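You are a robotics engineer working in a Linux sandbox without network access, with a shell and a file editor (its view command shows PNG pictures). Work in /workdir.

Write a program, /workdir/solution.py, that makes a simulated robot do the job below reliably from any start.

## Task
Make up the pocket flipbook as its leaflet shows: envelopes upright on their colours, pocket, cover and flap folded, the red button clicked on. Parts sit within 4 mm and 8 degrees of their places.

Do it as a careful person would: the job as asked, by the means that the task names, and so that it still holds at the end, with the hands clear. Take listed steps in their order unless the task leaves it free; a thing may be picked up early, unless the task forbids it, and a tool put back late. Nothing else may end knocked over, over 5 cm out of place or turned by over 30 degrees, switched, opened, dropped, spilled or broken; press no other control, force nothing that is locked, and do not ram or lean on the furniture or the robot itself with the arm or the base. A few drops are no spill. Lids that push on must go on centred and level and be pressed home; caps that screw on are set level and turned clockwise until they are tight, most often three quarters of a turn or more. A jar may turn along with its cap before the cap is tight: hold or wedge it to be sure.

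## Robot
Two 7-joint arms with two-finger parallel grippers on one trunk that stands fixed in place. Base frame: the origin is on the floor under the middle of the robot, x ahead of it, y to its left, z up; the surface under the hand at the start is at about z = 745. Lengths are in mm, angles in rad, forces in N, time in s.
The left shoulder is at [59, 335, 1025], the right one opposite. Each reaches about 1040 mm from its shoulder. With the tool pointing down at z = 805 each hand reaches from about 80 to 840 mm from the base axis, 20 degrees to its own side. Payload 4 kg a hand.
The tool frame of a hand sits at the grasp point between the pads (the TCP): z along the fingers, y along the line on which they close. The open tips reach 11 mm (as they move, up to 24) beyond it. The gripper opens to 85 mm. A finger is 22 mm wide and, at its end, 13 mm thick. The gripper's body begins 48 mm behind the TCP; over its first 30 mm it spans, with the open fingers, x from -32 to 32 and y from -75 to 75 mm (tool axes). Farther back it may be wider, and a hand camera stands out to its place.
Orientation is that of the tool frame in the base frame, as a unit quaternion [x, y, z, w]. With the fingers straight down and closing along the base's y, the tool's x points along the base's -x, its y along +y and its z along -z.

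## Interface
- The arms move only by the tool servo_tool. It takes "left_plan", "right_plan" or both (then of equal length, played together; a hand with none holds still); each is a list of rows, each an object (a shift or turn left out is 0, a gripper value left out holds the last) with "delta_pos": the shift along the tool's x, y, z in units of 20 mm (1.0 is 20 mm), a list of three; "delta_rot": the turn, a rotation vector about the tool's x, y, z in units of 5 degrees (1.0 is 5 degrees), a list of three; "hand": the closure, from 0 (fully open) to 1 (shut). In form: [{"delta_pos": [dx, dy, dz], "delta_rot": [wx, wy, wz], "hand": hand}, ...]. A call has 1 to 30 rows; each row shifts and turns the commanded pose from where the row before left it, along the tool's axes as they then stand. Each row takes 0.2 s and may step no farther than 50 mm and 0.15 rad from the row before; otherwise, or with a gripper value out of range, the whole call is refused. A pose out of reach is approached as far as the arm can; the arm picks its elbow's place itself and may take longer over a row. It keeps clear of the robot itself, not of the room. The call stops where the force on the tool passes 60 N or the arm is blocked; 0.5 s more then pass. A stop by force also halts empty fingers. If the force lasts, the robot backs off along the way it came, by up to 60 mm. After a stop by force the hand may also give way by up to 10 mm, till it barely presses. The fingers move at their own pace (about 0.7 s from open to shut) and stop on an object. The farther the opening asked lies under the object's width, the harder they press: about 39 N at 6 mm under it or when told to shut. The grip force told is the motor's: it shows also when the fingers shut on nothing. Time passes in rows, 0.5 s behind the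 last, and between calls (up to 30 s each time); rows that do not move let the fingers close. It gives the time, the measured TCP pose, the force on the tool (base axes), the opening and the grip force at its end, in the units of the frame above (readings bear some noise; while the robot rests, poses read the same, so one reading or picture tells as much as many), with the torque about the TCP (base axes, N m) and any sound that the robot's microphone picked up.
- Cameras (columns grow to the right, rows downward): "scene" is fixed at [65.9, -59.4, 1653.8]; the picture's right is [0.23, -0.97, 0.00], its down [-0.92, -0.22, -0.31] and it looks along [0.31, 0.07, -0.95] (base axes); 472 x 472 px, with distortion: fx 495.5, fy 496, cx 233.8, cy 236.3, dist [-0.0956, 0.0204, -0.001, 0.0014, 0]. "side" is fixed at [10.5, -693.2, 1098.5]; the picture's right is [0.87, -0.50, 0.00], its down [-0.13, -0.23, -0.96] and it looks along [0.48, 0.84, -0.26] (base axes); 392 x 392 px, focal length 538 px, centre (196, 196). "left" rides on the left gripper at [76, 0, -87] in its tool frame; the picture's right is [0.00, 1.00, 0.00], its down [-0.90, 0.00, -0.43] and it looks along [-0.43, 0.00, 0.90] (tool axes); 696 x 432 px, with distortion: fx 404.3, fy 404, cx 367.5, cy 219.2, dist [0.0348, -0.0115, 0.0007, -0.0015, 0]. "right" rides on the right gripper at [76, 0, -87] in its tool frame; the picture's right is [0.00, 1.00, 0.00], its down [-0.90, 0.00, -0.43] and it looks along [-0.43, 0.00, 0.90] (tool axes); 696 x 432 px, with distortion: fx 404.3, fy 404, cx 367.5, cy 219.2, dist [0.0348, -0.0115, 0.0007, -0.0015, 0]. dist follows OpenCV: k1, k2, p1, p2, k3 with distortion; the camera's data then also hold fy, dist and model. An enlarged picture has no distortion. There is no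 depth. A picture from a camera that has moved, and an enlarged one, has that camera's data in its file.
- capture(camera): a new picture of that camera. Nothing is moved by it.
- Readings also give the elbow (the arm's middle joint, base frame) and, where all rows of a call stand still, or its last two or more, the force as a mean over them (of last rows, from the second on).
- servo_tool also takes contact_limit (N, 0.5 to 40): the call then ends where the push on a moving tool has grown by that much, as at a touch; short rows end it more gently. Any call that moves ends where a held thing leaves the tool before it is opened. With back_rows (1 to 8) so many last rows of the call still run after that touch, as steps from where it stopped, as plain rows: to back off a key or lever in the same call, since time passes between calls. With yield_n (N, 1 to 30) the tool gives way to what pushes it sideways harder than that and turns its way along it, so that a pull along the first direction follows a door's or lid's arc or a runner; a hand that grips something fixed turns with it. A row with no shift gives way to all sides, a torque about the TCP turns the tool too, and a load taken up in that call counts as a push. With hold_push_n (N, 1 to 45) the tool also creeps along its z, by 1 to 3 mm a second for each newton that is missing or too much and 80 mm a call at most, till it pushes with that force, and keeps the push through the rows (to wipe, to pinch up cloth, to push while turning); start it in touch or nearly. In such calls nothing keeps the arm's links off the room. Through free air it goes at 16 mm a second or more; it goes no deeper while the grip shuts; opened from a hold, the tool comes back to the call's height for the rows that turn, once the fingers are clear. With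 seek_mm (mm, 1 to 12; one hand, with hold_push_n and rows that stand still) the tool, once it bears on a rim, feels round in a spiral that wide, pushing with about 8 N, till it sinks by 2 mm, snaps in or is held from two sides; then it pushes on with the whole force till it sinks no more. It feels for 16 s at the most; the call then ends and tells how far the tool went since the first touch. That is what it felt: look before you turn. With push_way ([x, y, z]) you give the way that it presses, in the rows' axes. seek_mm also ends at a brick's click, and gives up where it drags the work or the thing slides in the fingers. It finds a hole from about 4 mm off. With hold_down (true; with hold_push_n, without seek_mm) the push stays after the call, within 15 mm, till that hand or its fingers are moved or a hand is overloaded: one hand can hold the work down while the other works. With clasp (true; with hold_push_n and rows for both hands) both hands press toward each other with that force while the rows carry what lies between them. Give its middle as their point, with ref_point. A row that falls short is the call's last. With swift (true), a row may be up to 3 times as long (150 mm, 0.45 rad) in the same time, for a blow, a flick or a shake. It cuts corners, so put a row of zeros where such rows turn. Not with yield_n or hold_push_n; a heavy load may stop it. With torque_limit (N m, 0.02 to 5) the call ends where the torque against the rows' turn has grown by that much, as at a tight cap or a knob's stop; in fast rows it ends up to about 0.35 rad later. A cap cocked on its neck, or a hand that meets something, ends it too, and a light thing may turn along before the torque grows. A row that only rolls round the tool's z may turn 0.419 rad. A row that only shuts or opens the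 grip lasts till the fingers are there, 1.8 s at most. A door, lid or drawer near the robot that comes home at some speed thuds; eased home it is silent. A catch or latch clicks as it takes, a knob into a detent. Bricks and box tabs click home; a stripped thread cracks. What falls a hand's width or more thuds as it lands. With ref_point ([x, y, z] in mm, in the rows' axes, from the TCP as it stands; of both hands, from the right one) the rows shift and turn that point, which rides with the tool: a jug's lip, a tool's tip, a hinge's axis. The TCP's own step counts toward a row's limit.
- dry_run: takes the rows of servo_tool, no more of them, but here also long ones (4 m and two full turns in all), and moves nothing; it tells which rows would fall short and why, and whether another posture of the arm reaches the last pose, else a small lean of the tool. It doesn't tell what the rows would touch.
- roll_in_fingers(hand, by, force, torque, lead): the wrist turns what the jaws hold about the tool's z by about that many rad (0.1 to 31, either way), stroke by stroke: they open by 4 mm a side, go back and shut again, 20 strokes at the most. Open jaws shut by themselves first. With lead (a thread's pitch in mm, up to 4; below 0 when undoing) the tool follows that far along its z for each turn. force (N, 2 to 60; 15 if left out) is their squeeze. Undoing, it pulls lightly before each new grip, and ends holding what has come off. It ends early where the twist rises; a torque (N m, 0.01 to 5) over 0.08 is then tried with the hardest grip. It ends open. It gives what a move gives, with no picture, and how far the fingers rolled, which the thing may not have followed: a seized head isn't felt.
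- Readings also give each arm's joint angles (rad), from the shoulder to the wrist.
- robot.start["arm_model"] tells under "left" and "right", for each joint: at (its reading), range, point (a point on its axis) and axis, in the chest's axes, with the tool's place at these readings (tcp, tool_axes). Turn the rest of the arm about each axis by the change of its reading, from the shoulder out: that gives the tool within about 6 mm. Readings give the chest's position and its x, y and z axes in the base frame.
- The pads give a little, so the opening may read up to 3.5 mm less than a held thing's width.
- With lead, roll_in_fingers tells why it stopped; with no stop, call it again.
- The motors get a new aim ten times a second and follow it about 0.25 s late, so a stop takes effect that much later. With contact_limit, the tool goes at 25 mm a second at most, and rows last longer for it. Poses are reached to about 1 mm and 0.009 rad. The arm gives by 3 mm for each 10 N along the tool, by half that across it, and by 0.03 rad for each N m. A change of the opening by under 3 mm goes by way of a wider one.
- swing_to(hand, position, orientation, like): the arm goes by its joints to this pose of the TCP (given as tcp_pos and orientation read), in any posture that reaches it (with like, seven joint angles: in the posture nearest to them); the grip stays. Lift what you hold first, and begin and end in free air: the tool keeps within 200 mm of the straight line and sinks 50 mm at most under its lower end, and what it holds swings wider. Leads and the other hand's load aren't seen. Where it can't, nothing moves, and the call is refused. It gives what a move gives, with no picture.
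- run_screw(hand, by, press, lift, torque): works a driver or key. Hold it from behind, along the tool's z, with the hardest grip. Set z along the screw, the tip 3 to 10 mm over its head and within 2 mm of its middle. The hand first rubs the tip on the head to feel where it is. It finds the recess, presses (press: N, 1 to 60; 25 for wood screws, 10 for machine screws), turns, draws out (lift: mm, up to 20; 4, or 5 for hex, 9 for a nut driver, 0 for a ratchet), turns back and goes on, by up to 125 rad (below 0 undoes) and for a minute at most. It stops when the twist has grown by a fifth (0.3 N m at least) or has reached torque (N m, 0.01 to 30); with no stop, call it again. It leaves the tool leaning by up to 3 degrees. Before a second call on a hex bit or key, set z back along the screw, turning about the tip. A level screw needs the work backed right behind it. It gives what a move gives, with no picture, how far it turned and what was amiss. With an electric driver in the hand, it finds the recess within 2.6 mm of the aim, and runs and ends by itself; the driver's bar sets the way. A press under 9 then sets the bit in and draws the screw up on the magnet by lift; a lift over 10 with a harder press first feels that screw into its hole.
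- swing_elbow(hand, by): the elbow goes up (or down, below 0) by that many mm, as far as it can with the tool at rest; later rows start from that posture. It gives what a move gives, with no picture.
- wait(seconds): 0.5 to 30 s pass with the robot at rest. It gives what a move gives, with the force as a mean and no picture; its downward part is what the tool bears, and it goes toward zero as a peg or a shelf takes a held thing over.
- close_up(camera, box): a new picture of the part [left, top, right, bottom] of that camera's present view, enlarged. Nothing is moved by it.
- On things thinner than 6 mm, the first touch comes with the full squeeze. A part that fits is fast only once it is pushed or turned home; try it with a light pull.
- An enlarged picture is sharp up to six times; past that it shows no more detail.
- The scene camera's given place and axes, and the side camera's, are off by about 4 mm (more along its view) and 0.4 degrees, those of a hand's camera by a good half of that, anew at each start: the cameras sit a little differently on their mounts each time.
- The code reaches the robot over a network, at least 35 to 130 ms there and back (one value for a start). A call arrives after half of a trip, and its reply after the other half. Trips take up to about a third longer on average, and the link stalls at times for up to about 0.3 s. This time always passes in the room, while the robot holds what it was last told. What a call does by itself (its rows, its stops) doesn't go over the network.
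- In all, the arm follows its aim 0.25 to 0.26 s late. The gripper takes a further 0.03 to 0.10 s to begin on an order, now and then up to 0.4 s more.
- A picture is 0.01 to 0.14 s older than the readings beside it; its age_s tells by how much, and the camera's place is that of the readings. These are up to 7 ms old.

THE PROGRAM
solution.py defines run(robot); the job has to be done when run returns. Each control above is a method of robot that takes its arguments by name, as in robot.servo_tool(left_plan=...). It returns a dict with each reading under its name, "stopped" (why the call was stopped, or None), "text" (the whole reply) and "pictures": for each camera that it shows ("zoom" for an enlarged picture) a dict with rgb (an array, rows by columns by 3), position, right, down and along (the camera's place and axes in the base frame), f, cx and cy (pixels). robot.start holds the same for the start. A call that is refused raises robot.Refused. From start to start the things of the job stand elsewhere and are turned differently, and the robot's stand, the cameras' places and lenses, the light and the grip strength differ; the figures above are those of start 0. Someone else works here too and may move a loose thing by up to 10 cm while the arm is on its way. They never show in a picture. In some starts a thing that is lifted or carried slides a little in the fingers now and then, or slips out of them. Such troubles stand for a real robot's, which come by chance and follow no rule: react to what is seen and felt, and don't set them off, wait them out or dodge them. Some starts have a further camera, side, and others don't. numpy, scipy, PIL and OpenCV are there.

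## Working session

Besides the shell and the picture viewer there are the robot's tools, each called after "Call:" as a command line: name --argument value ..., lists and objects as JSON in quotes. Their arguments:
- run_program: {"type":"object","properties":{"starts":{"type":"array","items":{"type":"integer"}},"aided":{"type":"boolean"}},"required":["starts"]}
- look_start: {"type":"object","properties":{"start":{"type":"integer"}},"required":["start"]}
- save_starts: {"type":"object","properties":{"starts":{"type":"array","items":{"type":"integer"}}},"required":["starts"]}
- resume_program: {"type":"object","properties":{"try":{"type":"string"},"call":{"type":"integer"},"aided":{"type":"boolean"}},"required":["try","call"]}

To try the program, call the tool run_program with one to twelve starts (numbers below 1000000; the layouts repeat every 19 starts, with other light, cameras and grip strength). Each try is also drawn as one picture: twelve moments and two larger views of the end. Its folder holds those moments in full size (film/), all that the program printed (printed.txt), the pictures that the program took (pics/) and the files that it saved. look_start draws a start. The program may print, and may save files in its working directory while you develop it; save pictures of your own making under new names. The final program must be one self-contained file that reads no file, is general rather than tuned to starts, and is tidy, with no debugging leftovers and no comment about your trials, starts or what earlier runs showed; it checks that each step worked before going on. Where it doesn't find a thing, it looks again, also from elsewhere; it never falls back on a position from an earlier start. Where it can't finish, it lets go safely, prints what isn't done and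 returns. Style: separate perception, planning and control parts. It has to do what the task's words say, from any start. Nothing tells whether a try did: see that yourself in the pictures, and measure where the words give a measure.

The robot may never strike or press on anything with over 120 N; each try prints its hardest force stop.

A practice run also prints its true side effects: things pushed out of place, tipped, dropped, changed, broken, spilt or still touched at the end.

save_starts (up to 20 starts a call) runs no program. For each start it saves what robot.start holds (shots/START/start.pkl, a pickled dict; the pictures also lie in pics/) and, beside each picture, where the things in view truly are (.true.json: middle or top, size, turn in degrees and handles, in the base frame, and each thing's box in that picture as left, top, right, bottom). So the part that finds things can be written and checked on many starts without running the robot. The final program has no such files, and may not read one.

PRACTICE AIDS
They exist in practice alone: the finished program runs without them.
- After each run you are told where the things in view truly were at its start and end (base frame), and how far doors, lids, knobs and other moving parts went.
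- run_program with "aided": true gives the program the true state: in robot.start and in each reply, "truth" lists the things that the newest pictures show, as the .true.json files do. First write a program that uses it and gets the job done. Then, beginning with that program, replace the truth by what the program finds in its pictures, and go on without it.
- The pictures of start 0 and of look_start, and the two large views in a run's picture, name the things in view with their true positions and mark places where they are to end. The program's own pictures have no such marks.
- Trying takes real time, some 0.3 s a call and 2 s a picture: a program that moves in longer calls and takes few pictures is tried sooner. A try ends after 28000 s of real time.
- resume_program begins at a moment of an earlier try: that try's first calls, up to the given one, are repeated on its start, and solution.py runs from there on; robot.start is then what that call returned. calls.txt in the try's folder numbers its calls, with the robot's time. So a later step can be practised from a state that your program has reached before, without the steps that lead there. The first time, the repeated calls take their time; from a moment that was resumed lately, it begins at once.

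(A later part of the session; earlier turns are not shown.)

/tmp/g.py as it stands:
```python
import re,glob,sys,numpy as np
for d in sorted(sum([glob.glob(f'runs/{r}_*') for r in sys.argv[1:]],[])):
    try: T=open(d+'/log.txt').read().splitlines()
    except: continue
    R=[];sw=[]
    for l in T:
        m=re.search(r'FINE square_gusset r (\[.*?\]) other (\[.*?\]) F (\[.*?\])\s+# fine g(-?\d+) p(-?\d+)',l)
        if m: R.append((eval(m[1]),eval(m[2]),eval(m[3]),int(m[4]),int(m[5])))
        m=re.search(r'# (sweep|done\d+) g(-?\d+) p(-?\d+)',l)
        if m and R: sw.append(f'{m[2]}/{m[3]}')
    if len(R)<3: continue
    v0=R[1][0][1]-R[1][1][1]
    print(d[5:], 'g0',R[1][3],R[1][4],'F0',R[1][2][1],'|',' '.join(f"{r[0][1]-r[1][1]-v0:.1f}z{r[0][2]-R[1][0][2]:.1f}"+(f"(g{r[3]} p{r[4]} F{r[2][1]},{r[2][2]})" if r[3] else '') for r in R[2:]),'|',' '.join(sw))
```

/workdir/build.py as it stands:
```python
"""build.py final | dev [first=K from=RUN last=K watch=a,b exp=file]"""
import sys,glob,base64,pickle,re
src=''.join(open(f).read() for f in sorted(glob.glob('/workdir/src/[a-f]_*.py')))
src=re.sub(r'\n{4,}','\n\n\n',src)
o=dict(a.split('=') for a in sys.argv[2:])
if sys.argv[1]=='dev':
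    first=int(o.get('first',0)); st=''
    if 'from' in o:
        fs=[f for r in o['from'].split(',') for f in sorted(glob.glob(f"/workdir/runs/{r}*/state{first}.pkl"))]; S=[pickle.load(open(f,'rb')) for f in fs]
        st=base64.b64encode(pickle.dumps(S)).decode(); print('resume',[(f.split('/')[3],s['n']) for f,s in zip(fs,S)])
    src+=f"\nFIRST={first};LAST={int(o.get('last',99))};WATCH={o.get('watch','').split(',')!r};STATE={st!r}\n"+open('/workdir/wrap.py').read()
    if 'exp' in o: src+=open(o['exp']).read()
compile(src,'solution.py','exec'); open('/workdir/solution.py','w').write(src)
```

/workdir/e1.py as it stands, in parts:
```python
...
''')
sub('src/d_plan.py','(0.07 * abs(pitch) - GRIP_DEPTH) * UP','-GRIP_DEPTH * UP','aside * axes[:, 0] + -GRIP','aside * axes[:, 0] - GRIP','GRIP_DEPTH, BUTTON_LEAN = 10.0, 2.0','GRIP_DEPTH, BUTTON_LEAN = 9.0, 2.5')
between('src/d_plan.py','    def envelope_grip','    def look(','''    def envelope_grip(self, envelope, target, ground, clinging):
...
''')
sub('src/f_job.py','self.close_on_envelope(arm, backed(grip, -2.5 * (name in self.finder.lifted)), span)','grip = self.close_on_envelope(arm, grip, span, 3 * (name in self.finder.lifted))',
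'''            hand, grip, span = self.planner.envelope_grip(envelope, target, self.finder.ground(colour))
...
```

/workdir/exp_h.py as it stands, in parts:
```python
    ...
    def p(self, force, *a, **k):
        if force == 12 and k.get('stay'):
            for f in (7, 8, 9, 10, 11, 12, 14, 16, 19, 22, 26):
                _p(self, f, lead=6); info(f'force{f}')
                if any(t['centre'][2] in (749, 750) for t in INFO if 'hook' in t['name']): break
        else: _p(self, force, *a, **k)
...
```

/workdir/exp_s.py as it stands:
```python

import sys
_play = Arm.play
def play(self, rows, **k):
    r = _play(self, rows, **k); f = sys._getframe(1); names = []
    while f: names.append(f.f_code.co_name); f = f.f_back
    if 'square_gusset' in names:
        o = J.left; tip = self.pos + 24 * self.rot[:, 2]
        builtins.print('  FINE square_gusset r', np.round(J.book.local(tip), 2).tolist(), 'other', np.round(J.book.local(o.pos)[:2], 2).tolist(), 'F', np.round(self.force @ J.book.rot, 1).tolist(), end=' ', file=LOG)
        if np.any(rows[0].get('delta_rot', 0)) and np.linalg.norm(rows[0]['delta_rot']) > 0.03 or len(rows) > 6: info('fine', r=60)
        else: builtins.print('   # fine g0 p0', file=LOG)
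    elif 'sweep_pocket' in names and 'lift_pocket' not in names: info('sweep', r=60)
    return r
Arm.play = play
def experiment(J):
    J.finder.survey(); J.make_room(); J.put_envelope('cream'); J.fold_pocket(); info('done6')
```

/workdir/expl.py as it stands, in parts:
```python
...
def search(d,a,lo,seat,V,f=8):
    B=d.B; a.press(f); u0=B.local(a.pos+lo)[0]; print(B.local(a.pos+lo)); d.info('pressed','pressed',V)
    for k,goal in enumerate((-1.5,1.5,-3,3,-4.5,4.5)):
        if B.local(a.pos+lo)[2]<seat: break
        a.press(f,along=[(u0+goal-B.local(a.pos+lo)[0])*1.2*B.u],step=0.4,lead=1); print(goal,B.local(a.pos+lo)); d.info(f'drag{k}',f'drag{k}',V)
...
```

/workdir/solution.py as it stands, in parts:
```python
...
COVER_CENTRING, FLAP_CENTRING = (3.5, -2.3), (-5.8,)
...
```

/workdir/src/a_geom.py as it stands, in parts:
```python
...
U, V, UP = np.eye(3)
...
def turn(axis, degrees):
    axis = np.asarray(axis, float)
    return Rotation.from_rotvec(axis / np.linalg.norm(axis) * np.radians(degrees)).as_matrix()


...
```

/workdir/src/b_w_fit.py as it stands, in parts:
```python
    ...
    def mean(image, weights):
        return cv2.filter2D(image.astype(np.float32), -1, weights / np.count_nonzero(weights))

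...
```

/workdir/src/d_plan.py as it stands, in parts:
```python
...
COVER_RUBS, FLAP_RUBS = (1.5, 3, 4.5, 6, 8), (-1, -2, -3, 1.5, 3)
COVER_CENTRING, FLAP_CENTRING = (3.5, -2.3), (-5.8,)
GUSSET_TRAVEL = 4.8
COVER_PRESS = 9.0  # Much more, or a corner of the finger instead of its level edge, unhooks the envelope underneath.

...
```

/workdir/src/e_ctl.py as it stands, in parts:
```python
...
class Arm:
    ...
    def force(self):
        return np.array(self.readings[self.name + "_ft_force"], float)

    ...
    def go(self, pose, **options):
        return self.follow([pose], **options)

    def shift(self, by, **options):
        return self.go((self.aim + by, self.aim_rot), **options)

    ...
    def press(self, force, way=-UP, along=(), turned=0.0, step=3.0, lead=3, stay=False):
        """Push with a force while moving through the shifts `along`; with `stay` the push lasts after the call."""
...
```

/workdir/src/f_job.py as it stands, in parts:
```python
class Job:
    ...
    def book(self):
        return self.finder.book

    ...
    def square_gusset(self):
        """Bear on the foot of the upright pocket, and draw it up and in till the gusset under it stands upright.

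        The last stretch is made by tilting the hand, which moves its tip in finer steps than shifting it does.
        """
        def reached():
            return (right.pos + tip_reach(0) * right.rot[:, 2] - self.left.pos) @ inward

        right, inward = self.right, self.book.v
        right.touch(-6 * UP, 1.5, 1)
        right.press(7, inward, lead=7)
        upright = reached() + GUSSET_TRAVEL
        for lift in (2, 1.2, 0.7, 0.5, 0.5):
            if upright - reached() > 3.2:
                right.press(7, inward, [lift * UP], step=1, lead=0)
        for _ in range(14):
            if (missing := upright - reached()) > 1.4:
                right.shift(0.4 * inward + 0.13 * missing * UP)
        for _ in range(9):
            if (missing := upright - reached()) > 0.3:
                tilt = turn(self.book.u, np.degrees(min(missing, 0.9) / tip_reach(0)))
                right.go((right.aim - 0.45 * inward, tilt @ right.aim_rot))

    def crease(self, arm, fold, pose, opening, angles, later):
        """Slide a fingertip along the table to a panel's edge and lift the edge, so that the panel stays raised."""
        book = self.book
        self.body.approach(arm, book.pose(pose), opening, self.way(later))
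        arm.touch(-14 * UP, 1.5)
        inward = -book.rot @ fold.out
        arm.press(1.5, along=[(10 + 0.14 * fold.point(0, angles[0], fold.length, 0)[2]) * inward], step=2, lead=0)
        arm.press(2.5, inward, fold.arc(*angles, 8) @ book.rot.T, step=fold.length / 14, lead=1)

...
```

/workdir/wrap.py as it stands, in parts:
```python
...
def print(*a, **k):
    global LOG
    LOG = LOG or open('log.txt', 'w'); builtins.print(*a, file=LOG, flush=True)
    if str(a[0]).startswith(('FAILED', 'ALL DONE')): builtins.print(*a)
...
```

View /tmp/fine.png

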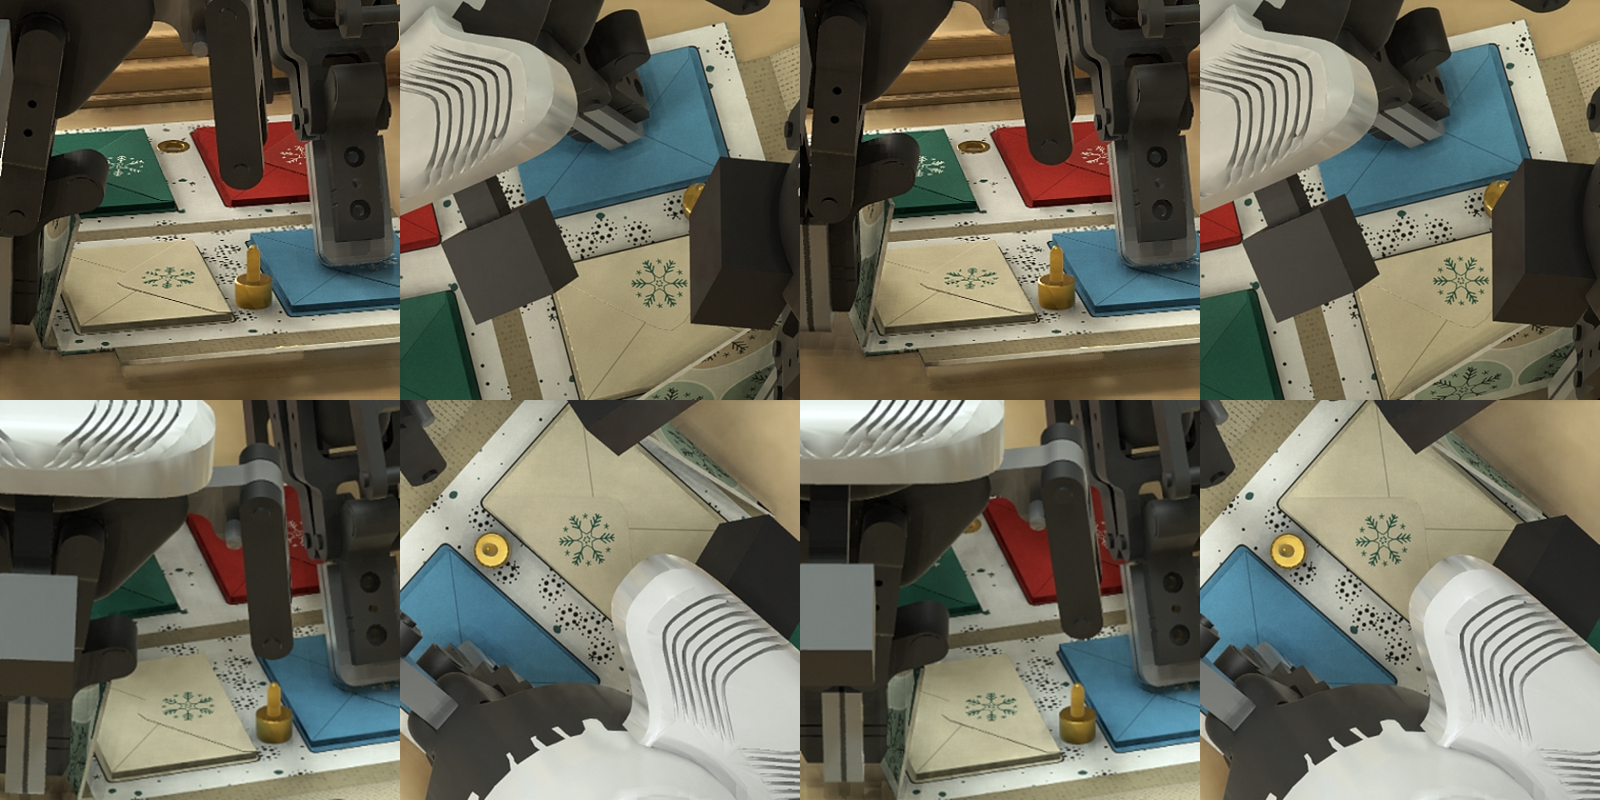

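```bash
cd /workdir && cat > /tmp/g2.py <<'E'
import re,glob,sys,numpy as np
X=[];N=[]
for d in sorted(sum([glob.glob(f'runs/{r}_*') for r in sys.argv[1:]],[])):
    try: T=open(d+'/log.txt').read().splitlines()
    except: continue
    R=[];sw=[]
    for l in T:
        m=re.search(r'FINE square_gusset r (\[.*?\]) other (\[.*?\]) F (\[.*?\])\s+# fine g(-?\d+) p(-?\d+)',l)
        if m: R.append((eval(m[1]),eval(m[2]),eval(m[3]),int(m[4]),int(m[5])))
        m=re.search(r'# (sweep|done\d+) g(-?\d+) p(-?\d+)',l)
        if m and R: sw.append(int(m[2]))
    if len(R)<3 or not R[-1][3]: continue
    a,b=R[1],R[-1]; tr=lambda r:r[0][1]-r[1][1]-(a[0][1]-a[1][1])
    X.append([b[3],sw[3],tr(b),tr(R[2]),a[3],a[2][1],b[2][1],b[2][2],b[0][2]-a[0][2],b[1][1]-a[1][1],a[1][1]-R[0][1][1],sum(1 for r in R[2:] if r[3]),a[0][2],b[4]+b[3]]);N.append(d)
X=np.array(X); names='g fin travel tr1 g0 F0 F1 Fz dz dleft dleft0 ntilt z0 total'.split()
print(len(X))
def fit(y,cols):
    A=np.c_[np.ones(len(X)),X[:,[names.index(c) for c in cols]]]; w=np.linalg.lstsq(A,y,rcond=None)[0]; r=y-A@w
    H=np.diag(A@np.linalg.pinv(A)); return np.round(w,2), round(float(np.sqrt(np.mean((r/(1-H))**2))),2)
for t in (0,1):
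    y=X[:,t]; print(names[t],'sd',y.std().round(2), fit(y,['travel']))
    for c in names[3:]: print('  ',c,fit(y,['travel',c]))
    import itertools
    best=sorted((fit(y,['travel',*c])[1],c) for k in (2,3) for c in itertools.combinations(names[3:-1],k))[:5]
    for e,c in best: print(e,c,fit(y,['travel',*c])[0])
print(fit(X[:,1],['g']))
E
python /tmp/g2.py 112 113 114 115 118
```

```text
40
g sd 4.5 (array([44.5 , 10.82]), 3.01)
   tr1 (array([41.89, 11.53, -6.18]), 2.74)
   g0 (array([ 4.461e+01,  1.082e+01, -1.000e-02]), 3.09)
   F0 (array([41.75, 10.89, -0.39]), 3.07)
   F1 (array([4.454e+01, 1.084e+01, 3.000e-02]), 3.13)
   Fz (array([42.93, 10.99, -0.74]), 3.02)
   dz (array([43.03, 10.8 ,  0.44]), 3.09)
   dleft (array([42.29, 11.12,  1.31]), 3.08)
   dleft0 (array([44.77, 10.86, -1.14]), 3.05)
   ntilt (array([45.85, 10.62, -0.21]), 3.07)
   z0 (array([32.89, 11.07,  4.2 ]), 3.05)
   total (array([36.74, 10.77,  0.08]), 3.08)
2.73 ('tr1', 'g0') [38.65 11.74 -7.18  0.28]
2.73 ('tr1', 'g0', 'Fz') [36.53 11.85 -6.7   0.38 -0.62]
2.77 ('tr1', 'g0', 'ntilt') [40.11 11.44 -7.34  0.36 -0.35]
2.78 ('tr1', 'dz') [46.31 11.66 -6.79 -1.39]
2.79 ('tr1', 'Fz') [41.27 11.56 -5.64 -0.4 ]
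fin sd 6.97 (array([34.15, 12.76]), 5.93)
   tr1 (array([31.93, 13.36, -5.26]), 5.95)
   g0 (array([18.86, 13.27,  1.54]), 5.2)
   F0 (array([23.04, 13.04, -1.59]), 5.94)
   F1 (array([32.73, 12.13, -1.13]), 6.03)
   Fz (array([37.14, 12.45,  1.39]), 6.15)
   dz (array([51.23, 13.  , -5.09]), 5.84)
   dleft (array([34.78, 12.68, -0.37]), 6.12)
   dleft0 (array([34.42, 12.8 , -1.15]), 6.09)
   ntilt (array([21.27, 14.71,  1.98]), 5.7)
   z0 (array([27.27, 12.91,  2.49]), 6.1)
   total (array([-37.04,  12.26,   0.72]), 6.01)
4.49 ('tr1', 'g0', 'ntilt') [  4.25  15.73 -12.03   1.84   1.  ]
4.51 ('tr1', 'g0') [  8.48  14.87 -12.5    2.05]
4.56 ('tr1', 'g0', 'F0') [  4.81  14.9  -11.94   2.01  -0.62]
4.57 ('tr1', 'g0', 'dleft0') [  8.75  14.86 -11.97   2.08  -1.42]
4.59 ('tr1', 'g0', 'dleft') [ 11.15  14.56 -13.51   2.05  -1.86]
(array([-24.41,   1.24]), 4.32)
```

```bash
cd /workdir && python /tmp/g2.py 114 115 118; python /tmp/g.py 113 | cut -c1-200 | head -14; ls runs/118_start260/pics | head -0; grep -n "class Eyes" -A60 src/f_find.py | head -90
```

```text
30
g sd 4.63 (array([44.19, 10.88]), 3.16)
   tr1 (array([38.22, 12.29, -8.13]), 2.83)
   g0 (array([46.72, 10.9 , -0.35]), 3.21)
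   F0 (array([43.27, 10.91, -0.12]), 3.26)
   F1 (array([44.03, 10.8 , -0.13]), 3.32)
   Fz (array([42.19, 10.7 , -1.96]), 2.83)
   dz (array([45.47, 10.86, -0.33]), 3.3)
   dleft (array([42.7 , 11.06,  0.92]), 3.29)
   dleft0 (array([44.38, 10.96, -1.97]), 3.19)
   ntilt (array([47.49, 10.32, -0.47]), 3.16)
   z0 (array([32.58, 10.98,  4.45]), 3.23)
   total (array([27.  , 10.7 ,  0.18]), 3.24)
2.48 ('tr1', 'Fz', 'ntilt') [41.9  11.2  -7.45 -1.69 -0.69]
2.56 ('tr1', 'F1', 'Fz') [36.22 11.36 -6.76 -0.93 -1.91]
2.56 ('tr1', 'Fz') [37.46 11.92 -6.85 -1.66]
2.61 ('tr1', 'g0', 'Fz') [40.45 11.73 -5.77 -0.33 -1.86]
2.62 ('tr1', 'Fz', 'dleft') [39.62 11.64 -7.61 -1.99 -1.89]
fin sd 5.5 (array([35.67, 12.  ]), 4.13)
   tr1 (array([29.14, 13.55, -8.9 ]), 3.86)
   g0 (array([3.552e+01, 1.200e+01, 2.000e-02]), 4.26)
   F0 (array([30.74, 12.17, -0.67]), 4.22)
   F1 (array([36.31, 12.31,  0.55]), 4.32)
   Fz (array([32.75, 11.74, -2.86]), 3.57)
   dz (array([44.93, 11.88, -2.39]), 4.29)
   dleft (array([31.57, 12.52,  2.54]), 4.16)
   dleft0 (array([35.88, 12.09, -2.08]), 4.2)
   ntilt (array([33.52, 12.36,  0.3 ]), 4.17)
   z0 (array([25.66, 12.09,  3.84]), 4.3)
   total (array([66.5 , 12.32, -0.32]), 4.22)
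3.35 ('tr1', 'Fz') [27.97 12.97 -6.93 -2.57]
3.41 ('tr1', 'Fz', 'ntilt') [27.57 13.04 -6.87 -2.57  0.06]
3.42 ('tr1', 'Fz', 'dz') [36.39 12.9  -7.13 -2.52 -2.2 ]
3.42 ('tr1', 'g0', 'Fz') [27.94 12.98 -6.94  0.   -2.57]
3.45 ('tr1', 'F0', 'Fz') [25.72 13.04 -6.8  -0.32 -2.54]
(array([-15.42,   1.13]), 1.88)
113_start20 g0 12 93 F0 -7.1 | 0.0z0.2(g15 p90 F-5.2,-0.3) 1.1z2.1(g44 p61 F-5.0,0.6) 2.0z2.9 2.5z3.3 2.9z3.6 4.2z3.2(g93 p8 F-3.6,-1.5) | 97/84 99/81 99/81 99/81
113_start22 g0 12 94 F0 -6.3 | 0.2z0.8(g22 p85 F-5.9,-0.5) 0.8z2.0(g40 p66 F-4.9,0.4) 1.7z2.8 2.5z3.4 3.3z3.6 4.7z3.2(g94 p9 F-4.0,0.3) | 98/83 100/79 100/79 100/79
113_start23 g0 11 94 F0 -5.1 | 0.1z0.7(g16 p89 F-5.1,-2.1) 1.7z2.7(g53 p52 F-6.2,0.3) 2.3z3.2 2.6z3.0 3.3z3.5 4.6z3.3(g95 p8 F-3.9,-0.3) | 96/85 96/83 96/83 96/83
113_start25 g0 12 94 F0 -7.1 | 0.3z0.6(g20 p85 F-5.5,-1.0) 1.3z2.2(g46 p59 F-6.2,0.6) 2.3z3.4 3.9z3.9 4.9z3.5(g96 p8 F-4.8,1.6) | 105/76 108/72 108/72 108/72
113_start27 g0 10 95 F0 -5.7 | 0.6z1.4(g31 p75 F-5.4,-0.2) 2.2z3.0(g61 p44 F-4.9,1.1) 3.2z3.6 4.1z3.3(g84 p19 F-3.8,-0.1) | 83/98 79/101 79/101 79/101
113_start29 g0 12 94 F0 -6.9 | -0.2z0.6(g22 p84 F-6.3,-0.2) 0.8z2.2(g49 p57 F-5.1,0.9) 2.4z3.3 3.7z3.9 4.3z3.6(g95 p9 F-3.8,1.4) | 102/79 105/75 105/75 105/75
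113_start31 g0 10 96 F0 -6.1 | -0.2z0.4(g15 p90 F-5.7,-0.7) 0.8z2.1(g43 p63 F-5.6,0.6) 1.6z3.3 2.1z3.5 2.7z3.7 3.1z3.8 4.2z3.5(g92 p11 F-4.0,-2.5) | 92/89 92/88 92/88 92/88
113_start32 g0 12 95 F0 -5.7 | 0.7z0.9(g24 p83 F-5.7,0.2) 1.9z2.7(g54 p53 F-6.7,1.2) 2.4z3.0 2.8z3.4 3.3z3.3 4.4z2.9(g92 p12 F-4.0,-0.5) | 91/90 93/87 93/87 93/87
113_start34 g0 9 97 F0 -5.3 | 0.2z0.4(g14 p92 F-6.5,-0.7) 1.3z2.2(g47 p60 F-6.1,1.0) 1.8z2.6 2.7z3.5 3.1z3.6 4.6z3.1(g91 p12 F-4.1,-0.8) | 93/88 94/86 94/86 94/86
113_start35 g0 10 96 F0 -6.1 | 0.2z0.5(g17 p88 F-5.1,-0.6) 1.2z2.4(g49 p56 F-4.6,0.9) 2.7z3.4 3.1z3.5 4.0z3.2(g90 p13 F-5.3,0.2) 5.0z3.7(g101 p1 F-4.1,0.5) | 104/77 107/72 107/72 107/72
```

```bash
cd /workdir && python - <<'E'
import re,glob,collections,numpy as np
G=collections.defaultdict(list)
for d in sorted(glob.glob('runs/*_start*')):
    try: T=open(d+'/log.txt').read(); S=open(d+'/solution.py').read()
    except: continue
    c=re.search(r'COVER_CENTRING, FLAP_CENTRING = (.*)',S)
    m=re.findall(r'# done(?:10|9) g(-?\d+) p(-?\d+) s(-?\d+) c(-?\d+) w(-?\d+) f(-?\d+)',T)
    m7=re.findall(r'# done7 g(-?\d+) p(-?\d+) s(-?\d+)',T)
    if c and m: G[c[1]].append((d[5:8],int(m[-1][2]),int(m[-1][4]),int(m7[-1][2]) if m7 else 0))
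for k,v in G.items():
    s=np.array([x[1] for x in v]);w=np.array([x[2] for x in v])
    print(k,sorted({x[0] for x in v}),'\n  spine',s.mean().round(1),s.std().round(1),s.tolist(),'\n  after cover',[x[3] for x in v],'\n  wing',w.mean().round(1),w.std().round(1),w.tolist())
E
grep -n "rub\|land" runs/118_start260/log.txt | head -40
```

```text
(3.5, -1.9), (-6.3,) ['088'] 
  spine 93.8 3.3 [93, 91, 93, 94, 100, 98, 91, 90] 
  after cover [89, 86, 90, 92, 95, 95, 88, 88] 
  wing 85.9 3.4 [82, 82, 88, 89, 82, 88, 85, 91]
(3.5, -2.3), (-5.8,) ['090', '091', '092', '096', '097', '099', '109', '113', '118'] 
  spine 88.3 3.9 [90, 94, 87, 91, 84, 83, 86, 83, 86, 87, 94, 88, 99, 90, 82, 84, 80, 88, 86, 88, 91, 90, 86, 89, 86, 90, 91, 89, 93, 95, 88, 85, 92, 88, 87, 90, 93, 87, 88, 87, 85, 82, 88, 95, 94, 99, 82, 90, 85, 83, 88, 87, 86, 88, 90, 91, 90, 90, 92, 81, 88, 83, 92, 87, 89, 88] 
  after cover [88, 90, 84, 86, 84, 81, 84, 82, 85, 85, 90, 83, 91, 86, 82, 83, 81, 84, 86, 85, 86, 86, 86, 87, 82, 87, 88, 87, 90, 91, 86, 83, 89, 85, 84, 87, 90, 85, 87, 86, 83, 83, 83, 90, 90, 93, 84, 88, 84, 80, 87, 86, 83, 84, 89, 87, 88, 86, 88, 82, 86, 80, 86, 87, 84, 87] 
  wing 87.9 2.7 [89, 87, 86, 86, 90, 88, 88, 89, 89, 89, 87, 86, 82, 84, 88, 92, 95, 88, 90, 85, 84, 87, 90, 89, 86, 87, 90, 88, 85, 88, 87, 90, 91, 89, 89, 86, 87, 86, 90, 88, 90, 91, 83, 88, 86, 85, 95, 88, 89, 84, 90, 90, 86, 85, 91, 86, 87, 85, 88, 92, 87, 86, 86, 94, 82, 92]
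154: 259 land<fold_cover l follow True [-14.6  41.4  11. ] F [ 0. -1.  2.] w0.0/26
155: 260 land<fold_cover l press  [-13.8  41.3  10.5] F [-1. -0.  7.] w0.0/26
156: 261 rub<land l press  [-12.9  41.7  10.2] F [-4. -2.  8.] w0.0/26
157: 262 rub<land l press  [-10.1  42.4  10.2] F [-4.  0.  5.] w0.0/26
158: 263 rub<land l press  [-10.1  42.4  10.4] F [-1.  2.  5.] w0.0/26
159: 264 rub<land l press  [-10.3  42.4  10.3] F [2. 1. 6.] w0.0/26
160: 265 rub<land l press  [-12.2  42.2  10.2] F [2. 0. 8.] w0.0/26
173: 291 land<fold_flap r follow True [ 23.4 -36.4  21.4] F [1. 0. 0.] w0.0/26
174: 292 land<fold_flap r press  [ 22.4 -36.4  14.2] F [-1.  1.  0.] w0.0/26
175: 293 rub<land r press  [ 24.6 -36.3  12.7] F [-3.  0.  6.] w0.0/26
176: 294 rub<land r press  [ 28.  -36.8  12.5] F [-3.  1.  7.] w0.0/26
```

```bash
cd /workdir && python - <<'E'
p='src/f_job.py'; s=open(p).read()
a=s.index("        right.press(7, inward, lead=7)\n"); b=s.index("    def crease(")
s=s[:a]+'''        right.press(7, inward, lead=7)
        start = reached()
        right.press(7, inward, [2 * UP], step=1, lead=0)
        upright = (start + reached()) / 2 + GUSSET_TRAVEL
        for lift in (1.2, 0.7, 0.5, 0.5):
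            if upright - reached() > 3.2:
                right.press(7, inward, [lift * UP], step=1, lead=0)
        for _ in range(14):
            if (missing := upright - reached()) > 1.6:
                right.shift(0.4 * inward + 0.13 * missing * UP)
        for attempt in range(12):
            tilt = turn(self.book.u, min(1.1 + 0.1 * attempt, 1.5))
            right.go((right.aim - 0.45 * inward, tilt @ right.aim_rot), rest=3)
            if upright - reached() + PAD_SHEAR * right.force[2] < 0.25:
                return

'''+s[b:]
open(p,'w').write(s)
p='src/d_plan.py'; s=open(p).read()
s=s.replace("COVER_CENTRING, FLAP_CENTRING = (3.5, -2.3), (-5.8,)","COVER_CENTRING, FLAP_CENTRING = (3.5, -2.15), (-5.5,)")
s=s.replace("GUSSET_TRAVEL = 4.8\n","GUSSET_TRAVEL = 4.75\nPAD_SHEAR = 0.2  # How much farther the gusset has come, in mm, for each newton with which the finger draws it up.\n")
open(p,'w').write(s)
E
python build.py dev exp=exp_s.py
```

```text
(no output)
```

Call:
run_program --starts '[20,21,22,23,25,26,27,29,30,31,33,35]' --aided true

```text
start 20: the program ran to its end; ended at 311 s after 131 calls; force stops 0; side effects: folio pocket is still touched; picture: runs/121_start20/film.png
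truly, at the start (base frame, mm): scored flipbook middle [380.0, -39.0, 755.0], turned -78.0 degrees; hook-backed envelope middle [354.0, 173.0, 759.0], turned -82.0 degrees; hook-backed envelope middle [367.0, -174.0, 759.0], turned -81.0 degrees; hook-backed envelope middle [452.0, -160.0, 759.0], turned -81.0 degrees; hook-backed envelope middle [269.0, 162.0, 759.0], turned -82.0 degrees; closure button middle [488.0, -29.0, 751.0], turned -103.0 degrees; tall fir half middle [531.0, 310.0, 797.0], turned -90.0 degrees; pocket flipbook leaflet middle [643.0, 15.0, 878.0], turned -89.0 degrees; window wall middle [469.0, 330.0, 780.0], turned -90.0 degrees; snowy roof middle [372.0, 298.0, 775.0], turned -90.0 degrees; gable wall middle [531.0, 394.0, 806.0], turned -90.0 degrees; scored flipbook cover middle [362.0, 52.0, 751.0], turned to 6.9 degrees (shut 90.0, open 0.0); envelope rest middle [409.0, -167.0, 751.0], turned 9.0 degrees; envelope rest middle [312.0, 168.0, 751.0], turned 8.0 degrees; short fir half middle [469.0, 414.0, 785.0], turned -90.0 degrees; scored flipbook closure flap middle [395.0, -108.0, 752.0], turned to 22.0 degrees (shut 90.0, open 0.0)
truly, at the end (base frame, mm): scored flipbook middle [382.0, -28.0, 755.0], turned -85.0 degrees; hook-backed envelope middle [354.0, 173.0, 759.0], turned -82.0 degrees; hook-backed envelope middle [367.0, -174.0, 759.0], turned -81.0 degrees; hook-backed envelope middle [452.0, -160.0, 759.0], turned -81.0 degrees; hook-backed envelope middle [351.0, -31.0, 748.0], turned -85.0 degrees; closure button middle [488.0, -29.0, 751.0], turned -103.0 degrees; scored flipbook pocket middle [337.0, -44.0, 750.0], turned to 98.4 degrees (shut 90.0, open 0.0); scored flipbook wing middle [386.0, -76.0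, 746.0], turned to 1.3 degrees (shut 90.0, open 0.0); scored flipbook gusset middle [322.0, -34.0, 748.0], turned to 82.6 degrees (shut 90.0, open 0.0); scored flipbook closure flap middle [388.0, -98.0, 753.0], turned to 22.0 degrees (shut 90.0, open 0.0); scored flipbook spine middle [377.0, 19.0, 746.0], turned to 0.5 degrees (shut 90.0, open 0.0); envelope rest middle [409.0, -167.0, 751.0], turned 9.0 degrees; scored flipbook cover middle [373.0, 65.0, 751.0], turned to 6.6 degrees (shut 90.0, open 0.0); envelope rest middle [312.0, 168.0, 751.0], turned 8.0 degrees; pocket flipbook leaflet middle [643.0, 15.0, 878.0], turned -89.0 degrees; snowy roof middle [372.0, 298.0, 775.0], turned -90.0 degrees
truly, parts that move: scored flipbook cover turns from 90 (shut) to 0 (open) degrees: 6.9 at the start, 6.6 to 6.9 on the way, 6.6 at the end; scored flipbook closure flap turns from 90 (shut) to 0 (open) degrees: 22 at the start, 22 to 22 on the way, 22 at the end; scored flipbook spine turns from 90 (shut) to 0 (open) degrees: -0 at the start, -0 to 0.6 on the way, 0.5 at the end; scored flipbook gusset turns from 90 (shut) to 0 (open) degrees: -0 at the start, -0 to 88.7 on the way, 82.6 at the end; scored flipbook wing turns from 90 (shut) to 0 (open) degrees: -0 at the start, -0 to 1.3 on the way, 1.3 at the end; scored flipbook pocket turns from 90 (shut) to 0 (open) degrees: 20 at the start, 15 to 99.4 on the way, 98.4 at the end

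start 21: the program ran to its end; ended at 357 s after 152 calls; force stops 0; side effects: folio pocket is still touched; picture: runs/121_start21/film.png
truly, at the start (base frame, mm): scored flipbook middle [360.0, -34.0, 755.0], turned -102.0 degrees; hook-backed envelope middle [371.0, 179.0, 759.0], turned -90.0 degrees; hook-backed envelope middle [322.0, -186.0, 759.0], turned -90.0 degrees; hook-backed envelope middle [408.0, -186.0, 759.0], turned -90.0 degrees; hook-backed envelope middle [285.0, 180.0, 759.0], turned -90.0 degrees; closure button middle [268.0, -116.0, 751.0], turned 43.0 degrees; tall fir half middle [531.0, 310.0, 797.0], turned -90.0 degrees; window wall middle [469.0, 330.0, 780.0], turned -90.0 degrees; gable wall middle [531.0, 394.0, 806.0], turned -90.0 degrees; pocket flipbook leaflet middle [570.0, -16.0, 878.0], turned -95.0 degrees; snowy roof middle [372.0, 298.0, 775.0], turned -90.0 degrees; envelope rest middle [365.0, -186.0, 751.0], turned 0.0 degrees; short fir half middle [469.0, 414.0, 785.0], turned -90.0 degrees; scored flipbook closure flap middle [345.0, -102.0, 752.0], turned to 22.0 degrees (shut 90.0, open 0.0); scored flipbook wing middle [350.0, -81.0, 746.0], turned to -0.0 degrees (shut 90.0, open 0.0); envelope rest middle [328.0, 179.0, 751.0], turned 0.0 degrees
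truly, at the end (base frame, mm): scored flipbook middle [364.0, -36.0, 755.0], turned -98.0 degrees; hook-backed envelope middle [371.0, 179.0, 759.0], turned -90.0 degrees; hook-backed envelope middle [322.0, -186.0, 759.0], turned -90.0 degrees; hook-backed envelope middle [408.0, -186.0, 759.0], turned -90.0 degrees; hook-backed envelope middle [334.0, -32.0, 748.0], turned -98.0 degrees; closure button middle [458.0, 107.0, 751.0], turned 44.0 degrees; scored flipbook pocket middle [318.0, -41.0, 750.0], turned to 89.8 degrees (shut 90.0, open 0.0); scored flipbook wing middle [358.0, -84.0, 746.0], turned to 1.2 degrees (shut 90.0, open 0.0); scored flipbook gusset middle [305.0, -28.0, 748.0], turned to 91.3 degrees (shut 90.0, open 0.0); scored flipbook closure flap middle [355.0, -105.0, 753.0], turned to 22.0 degrees (shut 90.0, open 0.0); scored flipbook spine middle [371.0, 11.0, 746.0], turned to 0.5 degrees (shut 90.0, open 0.0); envelope rest middle [365.0, -186.0, 751.0], turned 0.0 degrees; scored flipbook cover middle [377.0, 57.0, 751.0], turned to 6.8 degrees (shut 90.0, open 0.0); pocket flipbook leaflet middle [570.0, -16.0, 878.0], turned -95.0 degrees; envelope rest middle [328.0, 179.0, 751.0], turned 0.0 degrees; snowy roof middle [372.0, 298.0, 775.0], turned -90.0 degrees
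truly, parts that move: scored flipbook closure flap turns from 90 (shut) to 0 (open) degrees: 22 at the start, 22 to 22 on the way, 22 at the end; scored flipbook wing turns from 90 (shut) to 0 (open) degrees: -0 at the start, -0 to 1.2 on the way, 1.2 at the end; scored flipbook spine turns from 90 (shut) to 0 (open) degrees: -0 at the start, -0 to 0.6 on the way, 0.5 at the end; scored flipbook cover turns from 90 (shut) to 0 (open) degrees: 6.9 at the start, 6.8 to 6.9 on the way, 6.8 at the end; scored flipbook gusset turns from 90 (shut) to 0 (open) degrees: -0 at the start, -0 to 93.9 on the way, 91.3 at the end; scored flipbook pocket turns from 90 (shut) to 0 (open) degrees: 20 at the start, 8.9 to 99.5 on the way, 89.8 at the end

start 22: the program ran to its end; ended at 349 s after 152 calls; force stops 0; side effects: folio pocket is still touched; picture: runs/121_start22/film.png
truly, at the start (base frame, mm): scored flipbook middle [452.0, -33.0, 755.0], turned -86.0 degrees; hook-backed envelope middle [480.0, 137.0, 759.0], turned -80.0 degrees; hook-backed envelope middle [407.0, -232.0, 759.0], turned -90.0 degrees; hook-backed envelope middle [493.0, -233.0, 759.0], turned -90.0 degrees; hook-backed envelope middle [395.0, 122.0, 759.0], turned -80.0 degrees; closure button middle [461.0, -135.0, 751.0], turned -157.0 degrees; scored flipbook cover middle [446.0, 60.0, 751.0], turned to 6.9 degrees (shut 90.0, open 0.0); envelope rest middle [438.0, 130.0, 751.0], turned 10.0 degrees; snowy roof middle [472.0, 248.0, 775.0], turned -90.0 degrees; window wall middle [569.0, 280.0, 780.0], turned -90.0 degrees; tall fir half middle [631.0, 260.0, 797.0], turned -90.0 degrees; pocket flipbook leaflet middle [668.0, -84.0, 878.0], turned -90.0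 degrees; scored flipbook spine middle [449.0, 14.0, 746.0], turned to -0.0 degrees (shut 90.0, open 0.0); envelope rest middle [450.0, -233.0, 751.0], turned 0.0 degrees; scored flipbook closure flap middle [458.0, -103.0, 752.0], turned to 22.0 degrees (shut 90.0, open 0.0); gable wall middle [631.0, 344.0, 806.0], turned -90.0 degrees
truly, at the end (base frame, mm): scored flipbook middle [470.0, -59.0, 755.0], turned -85.0 degrees; hook-backed envelope middle [480.0, 137.0, 759.0], turned -80.0 degrees; hook-backed envelope middle [407.0, -232.0, 759.0], turned -90.0 degrees; hook-backed envelope middle [493.0, -233.0, 759.0], turned -90.0 degrees; hook-backed envelope middle [440.0, -62.0, 748.0], turned -85.0 degrees; closure button middle [543.0, 93.0, 751.0], turned -157.0 degrees; scored flipbook pocket middle [427.0, -74.0, 750.0], turned to 87.5 degrees (shut 90.0, open 0.0); scored flipbook wing middle [474.0, -107.0, 746.0], turned to 1.2 degrees (shut 90.0, open 0.0); scored flipbook gusset middle [411.0, -64.0, 748.0], turned to 93.6 degrees (shut 90.0, open 0.0); scored flipbook closure flap middle [476.0, -129.0, 752.0], turned to 17.7 degrees (shut 90.0, open 0.0); scored flipbook spine middle [466.0, -12.0, 746.0], turned to 0.5 degrees (shut 90.0, open 0.0); scored flipbook cover middle [462.0, 34.0, 751.0], turned to 6.3 degrees (shut 90.0, open 0.0); envelope rest middle [450.0, -233.0, 751.0], turned 0.0 degrees; pocket flipbook leaflet middle [668.0, -84.0, 878.0], turned -90.0 degrees; envelope rest middle [438.0, 130.0, 751.0], turned 10.0 degrees; snowy roof middle [472.0, 248.0, 775.0], turned -90.0 degrees
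truly, parts that move: scored flipbook cover turns from 90 (shut) to 0 (open) degrees: 6.9 at the start, 6.3 to 6.9 on the way, 6.3 at the end; scored flipbook spine turns from 90 (shut) to 0 (open) degrees: -0 at the start, -0.3 to 0.6 on the way, 0.5 at the end; scored flipbook closure flap turns from 90 (shut) to 0 (open) degrees: 22 at the start, 9.2 to 22 on the way, 17.7 at the end; scored flipbook wing turns from 90 (shut) to 0 (open) degrees: -0 at the start, -5.2 to 1.2 on the way, 1.2 at the end; scored flipbook pocket turns from 90 (shut) to 0 (open) degrees: 20 at the start, 9.9 to 98.4 on the way, 87.5 at the end; scored flipbook gusset turns from 90 (shut) to 0 (open) degrees: -0 at the start, -0.2 to 93.6 on the way, 93.6 at the end

start 23: the program ran to its end; ended at 276 s after 130 calls; force stops 0; side effects: folio pocket is still touched; picture: runs/121_start23/film.png
truly, at the start (base frame, mm): scored flipbook middle [521.0, -45.0, 755.0], turned -111.0 degrees; hook-backed envelope middle [748.0, 43.0, 759.0], turned -132.0 degrees; hook-backed envelope middle [397.0, -134.0, 759.0], turned -134.0 degrees; hook-backed envelope middle [459.0, -194.0, 759.0], turned -134.0 degrees; hook-backed envelope middle [684.0, 101.0, 759.0], turned -132.0 degrees; closure button middle [407.0, -9.0, 751.0], turned 132.0 degrees; envelope rest middle [428.0, -164.0, 751.0], turned -44.0 degrees; scored flipbook closure flap middle [496.0, -111.0, 752.0], turned to 22.0 degrees (shut 90.0, open 0.0); scored flipbook wing middle [504.0, -91.0, 746.0], turned to -0.0 degrees (shut 90.0, open 0.0); pocket flipbook leaflet middle [744.0, -286.0, 878.0], turned -134.0 degrees; scored flipbook cover middle [554.0, 42.0, 751.0], turned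 to 6.9 degrees (shut 90.0, open 0.0); battery tea light middle [689.0, 237.0, 763.0], turned -135.0 degrees; scored flipbook pocket middle [443.0, -28.0, 751.0], turned to 20.0 degrees (shut 90.0, open 0.0); scored flipbook spine middle [538.0, -1.0, 746.0], turned to -0.0 degrees (shut 90.0, open 0.0); scored flipbook gusset middle [462.0, -23.0, 746.0], turned to -0.0 degrees (shut 90.0, open 0.0); snowy roof middle [757.0, 160.0, 775.0], turned -135.0 degrees
truly, at the end (base frame, mm): scored flipbook middle [524.0, -47.0, 755.0], turned -111.0 degrees; hook-backed envelope middle [748.0, 43.0, 759.0], turned -132.0 degrees; hook-backed envelope middle [397.0, -134.0, 759.0], turned -134.0 degrees; hook-backed envelope middle [459.0, -194.0, 759.0], turned -134.0 degrees; hook-backed envelope middle [495.0, -36.0, 748.0], turned -111.0 degrees; closure button middle [631.0, 4.0, 751.0], turned 132.0 degrees; scored flipbook pocket middle [477.0, -42.0, 750.0], turned to 98.0 degrees (shut 90.0, open 0.0); scored flipbook wing middle [507.0, -92.0, 746.0], turned to 1.3 degrees (shut 90.0, open 0.0); scored flipbook gusset middle [468.0, -26.0, 748.0], turned to 83.1 degrees (shut 90.0, open 0.0); scored flipbook closure flap middle [499.0, -113.0, 753.0], turned to 22.0 degrees (shut 90.0, open 0.0); scored flipbook spine middle [541.0, -3.0, 746.0], turned to 0.5 degrees (shut 90.0, open 0.0); envelope rest middle [428.0, -164.0, 751.0], turned -44.0 degrees; scored flipbook cover middle [557.0, 40.0, 751.0], turned to 6.9 degrees (shut 90.0, open 0.0); envelope rest middle [716.0, 72.0, 751.0], turned -42.0 degrees; snowy roof middle [757.0, 160.0, 775.0], turned -135.0 degrees; battery tea light middle [689.0, 237.0, 763.0], turned -135.0 degrees
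truly, parts that move: scored flipbook closure flap turns from 90 (shut) to 0 (open) degrees: 22 at the start, 22 to 22 on the way, 22 at the end; scored flipbook wing turns from 90 (shut) to 0 (open) degrees: -0 at the start, -0 to 1.3 on the way, 1.3 at the end; scored flipbook cover turns from 90 (shut) to 0 (open) degrees: 6.9 at the start, 6.9 to 6.9 on the way, 6.9 at the end; scored flipbook pocket turns from 90 (shut) to 0 (open) degrees: 20 at the start, 15.5 to 98.9 on the way, 98 at the end; scored flipbook spine turns from 90 (shut) to 0 (open) degrees: -0 at the start, -0 to 0.6 on the way, 0.5 at the end; scored flipbook gusset turns from 90 (shut) to 0 (open) degrees: -0 at the start, -0 to 86.3 on the way, 83.1 at the end

start 25: the program ran to its end; ended at 281 s after 151 calls; force stops 0; side effects: folio pocket is still touched; picture: runs/121_start25/film.png
truly, at the start (base frame, mm): scored flipbook middle [456.0, 78.0, 755.0], turned -67.0 degrees; hook-backed envelope middle [435.0, 290.0, 759.0], turned -93.0 degrees; hook-backed envelope middle [393.0, -70.0, 759.0], turned -85.0 degrees; hook-backed envelope middle [478.0, -63.0, 759.0], turned -85.0 degrees; hook-backed envelope middle [349.0, 294.0, 759.0], turned -93.0 degrees; closure button middle [369.0, -136.0, 751.0], turned 19.0 degrees; snowy roof middle [422.0, 398.0, 775.0], turned -90.0 degrees; envelope rest middle [392.0, 292.0, 751.0], turned -3.0 degrees; window wall middle [519.0, 430.0, 780.0], turned -90.0 degrees; envelope rest middle [435.0, -66.0, 751.0], turned 5.0 degrees; scored flipbook pocket middle [388.0, 37.0, 751.0], turned to 20.0 degrees (shut 90.0, open 0.0); tall fir half middle [581.0, 410.0, 797.0], turned -90.0 degrees; scored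 flipbook cover middle [420.0, 164.0, 751.0], turned to 6.9 degrees (shut 90.0, open 0.0); scored flipbook gusset middle [399.0, 54.0, 746.0], turned to -0.0 degrees (shut 90.0, open 0.0); scored flipbook closure flap middle [483.0, 13.0, 752.0], turned to 22.0 degrees (shut 90.0, open 0.0); scored flipbook wing middle [475.0, 33.0, 746.0], turned to -0.0 degrees (shut 90.0, open 0.0)
truly, at the end (base frame, mm): scored flipbook middle [456.0, 87.0, 755.0], turned -67.0 degrees; hook-backed envelope middle [435.0, 290.0, 759.0], turned -93.0 degrees; hook-backed envelope middle [393.0, -70.0, 759.0], turned -85.0 degrees; hook-backed envelope middle [478.0, -63.0, 759.0], turned -85.0 degrees; hook-backed envelope middle [429.0, 77.0, 748.0], turned -67.0 degrees; closure button middle [502.0, 200.0, 751.0], turned 19.0 degrees; scored flipbook pocket middle [420.0, 59.0, 750.0], turned to 85.8 degrees (shut 90.0, open 0.0); scored flipbook wing middle [475.0, 42.0, 746.0], turned to 1.1 degrees (shut 90.0, open 0.0); scored flipbook gusset middle [401.0, 64.0, 748.0], turned to 95.3 degrees (shut 90.0, open 0.0); scored flipbook closure flap middle [483.0, 22.0, 753.0], turned to 22.0 degrees (shut 90.0, open 0.0); scored flipbook spine middle [438.0, 131.0, 746.0], turned to 0.5 degrees (shut 90.0, open 0.0); envelope rest middle [435.0, -66.0, 751.0], turned 5.0 degrees; scored flipbook cover middle [420.0, 173.0, 751.0], turned to 6.7 degrees (shut 90.0, open 0.0); envelope rest middle [392.0, 292.0, 751.0], turned -3.0 degrees; pocket flipbook leaflet middle [714.0, 133.0, 878.0], turned -92.0 degrees; snowy roof middle [422.0, 398.0, 775.0], turned -90.0 degrees
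truly, parts that move: scored flipbook pocket turns from 90 (shut) to 0 (open) degrees: 20 at the start, 8.5 to 97.7 on the way, 85.8 at the end; scored flipbook cover turns from 90 (shut) to 0 (open) degrees: 6.9 at the start, 6.7 to 6.9 on the way, 6.7 at the end; scored flipbook gusset turns from 90 (shut) to 0 (open) degrees: -0 at the start, -0 to 95.3 on the way, 95.3 at the end; scored flipbook closure flap turns from 90 (shut) to 0 (open) degrees: 22 at the start, 22 to 22 on the way, 22 at the end; scored flipbook wing turns from 90 (shut) to 0 (open) degrees: -0 at the start, -0 to 1.1 on the way, 1.1 at the end; scored flipbook spine turns from 90 (shut) to 0 (open) degrees: -0 at the start, -0 to 0.6 on the way, 0.5 at the end

start 26: the program ran to its end; ended at 253 s after 134 calls; force stops 0; side effects: folio pocket is still touched; picture: runs/121_start26/film.png
truly, at the start (base frame, mm): scored flipbook middle [372.0, 70.0, 755.0], turned -110.0 degrees; hook-backed envelope middle [348.0, 257.0, 759.0], turned -77.0 degrees; hook-backed envelope middle [298.0, -104.0, 759.0], turned -111.0 degrees; hook-backed envelope middle [378.0, -136.0, 759.0], turned -111.0 degrees; hook-backed envelope middle [265.0, 237.0, 759.0], turned -77.0 degrees; closure button middle [504.0, -165.0, 751.0], turned -15.0 degrees; gable wall middle [531.0, 444.0, 806.0], turned -90.0 degrees; tall fir half middle [531.0, 360.0, 797.0], turned -90.0 degrees; window wall middle [469.0, 380.0, 780.0], turned -90.0 degrees; short fir half middle [469.0, 464.0, 785.0], turned -90.0 degrees; window wall middle [531.0, 528.0, 790.0], turned -90.0 degrees; door wall middle [469.0, 548.0, 796.0], turned -90.0 degrees; scored flipbook closure flap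 middle [348.0, 4.0, 752.0], turned to 22.0 degrees (shut 90.0, open 0.0); snowy roof middle [372.0, 348.0, 775.0], turned -90.0 degrees; scored flipbook wing middle [355.0, 25.0, 746.0], turned to -0.0 degrees (shut 90.0, open 0.0); envelope rest middle [338.0, -120.0, 751.0], turned -21.0 degrees
truly, at the end (base frame, mm): scored flipbook middle [374.0, 70.0, 755.0], turned -110.0 degrees; hook-backed envelope middle [348.0, 257.0, 759.0], turned -77.0 degrees; hook-backed envelope middle [298.0, -104.0, 759.0], turned -111.0 degrees; hook-backed envelope middle [378.0, -136.0, 759.0], turned -111.0 degrees; hook-backed envelope middle [344.0, 80.0, 748.0], turned -110.0 degrees; closure button middle [481.0, 121.0, 751.0], turned -15.0 degrees; scored flipbook pocket middle [328.0, 74.0, 750.0], turned to 87.4 degrees (shut 90.0, open 0.0); scored flipbook gusset middle [318.0, 90.0, 748.0], turned to 93.7 degrees (shut 90.0, open 0.0); scored flipbook wing middle [357.0, 24.0, 746.0], turned to 1.3 degrees (shut 90.0, open 0.0); scored flipbook closure flap middle [349.0, 4.0, 753.0], turned to 22.0 degrees (shut 90.0, open 0.0); scored flipbook spine middle [390.0, 114.0, 746.0], turned to 0.5 degrees (shut 90.0, open 0.0); scored flipbook cover middle [406.0, 157.0, 751.0], turned to 6.9 degrees (shut 90.0, open 0.0); envelope rest middle [338.0, -120.0, 751.0], turned -21.0 degrees; envelope rest middle [307.0, 247.0, 751.0], turned 13.0 degrees; snowy roof middle [372.0, 348.0, 775.0], turned -90.0 degrees; pocket flipbook leaflet middle [661.0, 51.0, 878.0], turned -89.0 degrees
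truly, parts that move: scored flipbook closure flap turns from 90 (shut) to 0 (open) degrees: 22 at the start, 22 to 22 on the way, 22 at the end; scored flipbook wing turns from 90 (shut) to 0 (open) degrees: -0 at the start, -0 to 1.3 on the way, 1.3 at the end; scored flipbook spine turns from 90 (shut) to 0 (open) degrees: -0 at the start, -0 to 0.6 on the way, 0.5 at the end; scored flipbook cover turns from 90 (shut) to 0 (open) degrees: 6.9 at the start, 6.9 to 6.9 on the way, 6.9 at the end; scored flipbook gusset turns from 90 (shut) to 0 (open) degrees: -0 at the start, -0 to 94.1 on the way, 93.7 at the end; scored flipbook pocket turns from 90 (shut) to 0 (open) degrees: 20 at the start, 5.9 to 97.3 on the way, 87.4 at the end

start 27: the program ran to its end; ended at 357 s after 157 calls; force stops 0; side effects: folio pocket is still touched; picture: runs/121_start27/film.png
truly, at the start (base frame, mm): scored flipbook middle [342.0, -61.0, 755.0], turned -105.0 degrees; hook-backed envelope middle [364.0, 118.0, 759.0], turned -103.0 degrees; hook-backed envelope middle [304.0, -246.0, 759.0], turned -89.0 degrees; hook-backed envelope middle [390.0, -245.0, 759.0], turned -89.0 degrees; hook-backed envelope middle [280.0, 137.0, 759.0], turned -103.0 degrees; closure button middle [303.0, -178.0, 751.0], turned -86.0 degrees; tall fir half middle [531.0, 260.0, 797.0], turned -90.0 degrees; window wall middle [469.0, 280.0, 780.0], turned -90.0 degrees; pocket flipbook leaflet middle [636.0, -38.0, 878.0], turned -86.0 degrees; gable wall middle [531.0, 344.0, 806.0], turned -90.0 degrees; snowy roof middle [372.0, 248.0, 775.0], turned -90.0 degrees; envelope rest middle [347.0, -246.0, 751.0], turned 1.0 degrees; short fir half middle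 [469.0, 364.0, 785.0], turned -90.0 degrees; scored flipbook cover middle [366.0, 29.0, 751.0], turned to 6.9 degrees (shut 90.0, open 0.0); envelope rest middle [322.0, 128.0, 751.0], turned -13.0 degrees; scored flipbook closure flap middle [325.0, -129.0, 752.0], turned to 22.0 degrees (shut 90.0, open 0.0)
truly, at the end (base frame, mm): scored flipbook middle [379.0, -58.0, 755.0], turned -97.0 degrees; hook-backed envelope middle [364.0, 118.0, 759.0], turned -103.0 degrees; hook-backed envelope middle [304.0, -246.0, 759.0], turned -89.0 degrees; hook-backed envelope middle [390.0, -245.0, 759.0], turned -89.0 degrees; hook-backed envelope middle [349.0, -55.0, 748.0], turned -97.0 degrees; closure button middle [472.0, 20.0, 751.0], turned -86.0 degrees; scored flipbook pocket middle [332.0, -63.0, 750.0], turned to 96.9 degrees (shut 90.0, open 0.0); scored flipbook gusset middle [319.0, -50.0, 748.0], turned to 84.2 degrees (shut 90.0, open 0.0); scored flipbook wing middle [373.0, -106.0, 746.0], turned to 1.2 degrees (shut 90.0, open 0.0); scored flipbook closure flap middle [370.0, -127.0, 753.0], turned to 22.0 degrees (shut 90.0, open 0.0); scored flipbook spine middle [385.0, -11.0, 746.0], turned to 0.6 degrees (shut 90.0, open 0.0); scored flipbook cover middle [390.0, 35.0, 751.0], turned to 6.5 degrees (shut 90.0, open 0.0); envelope rest middle [347.0, -246.0, 751.0], turned 1.0 degrees; envelope rest middle [322.0, 128.0, 751.0], turned -13.0 degrees; pocket flipbook leaflet middle [636.0, -38.0, 878.0], turned -86.0 degrees; snowy roof middle [372.0, 248.0, 775.0], turned -90.0 degrees
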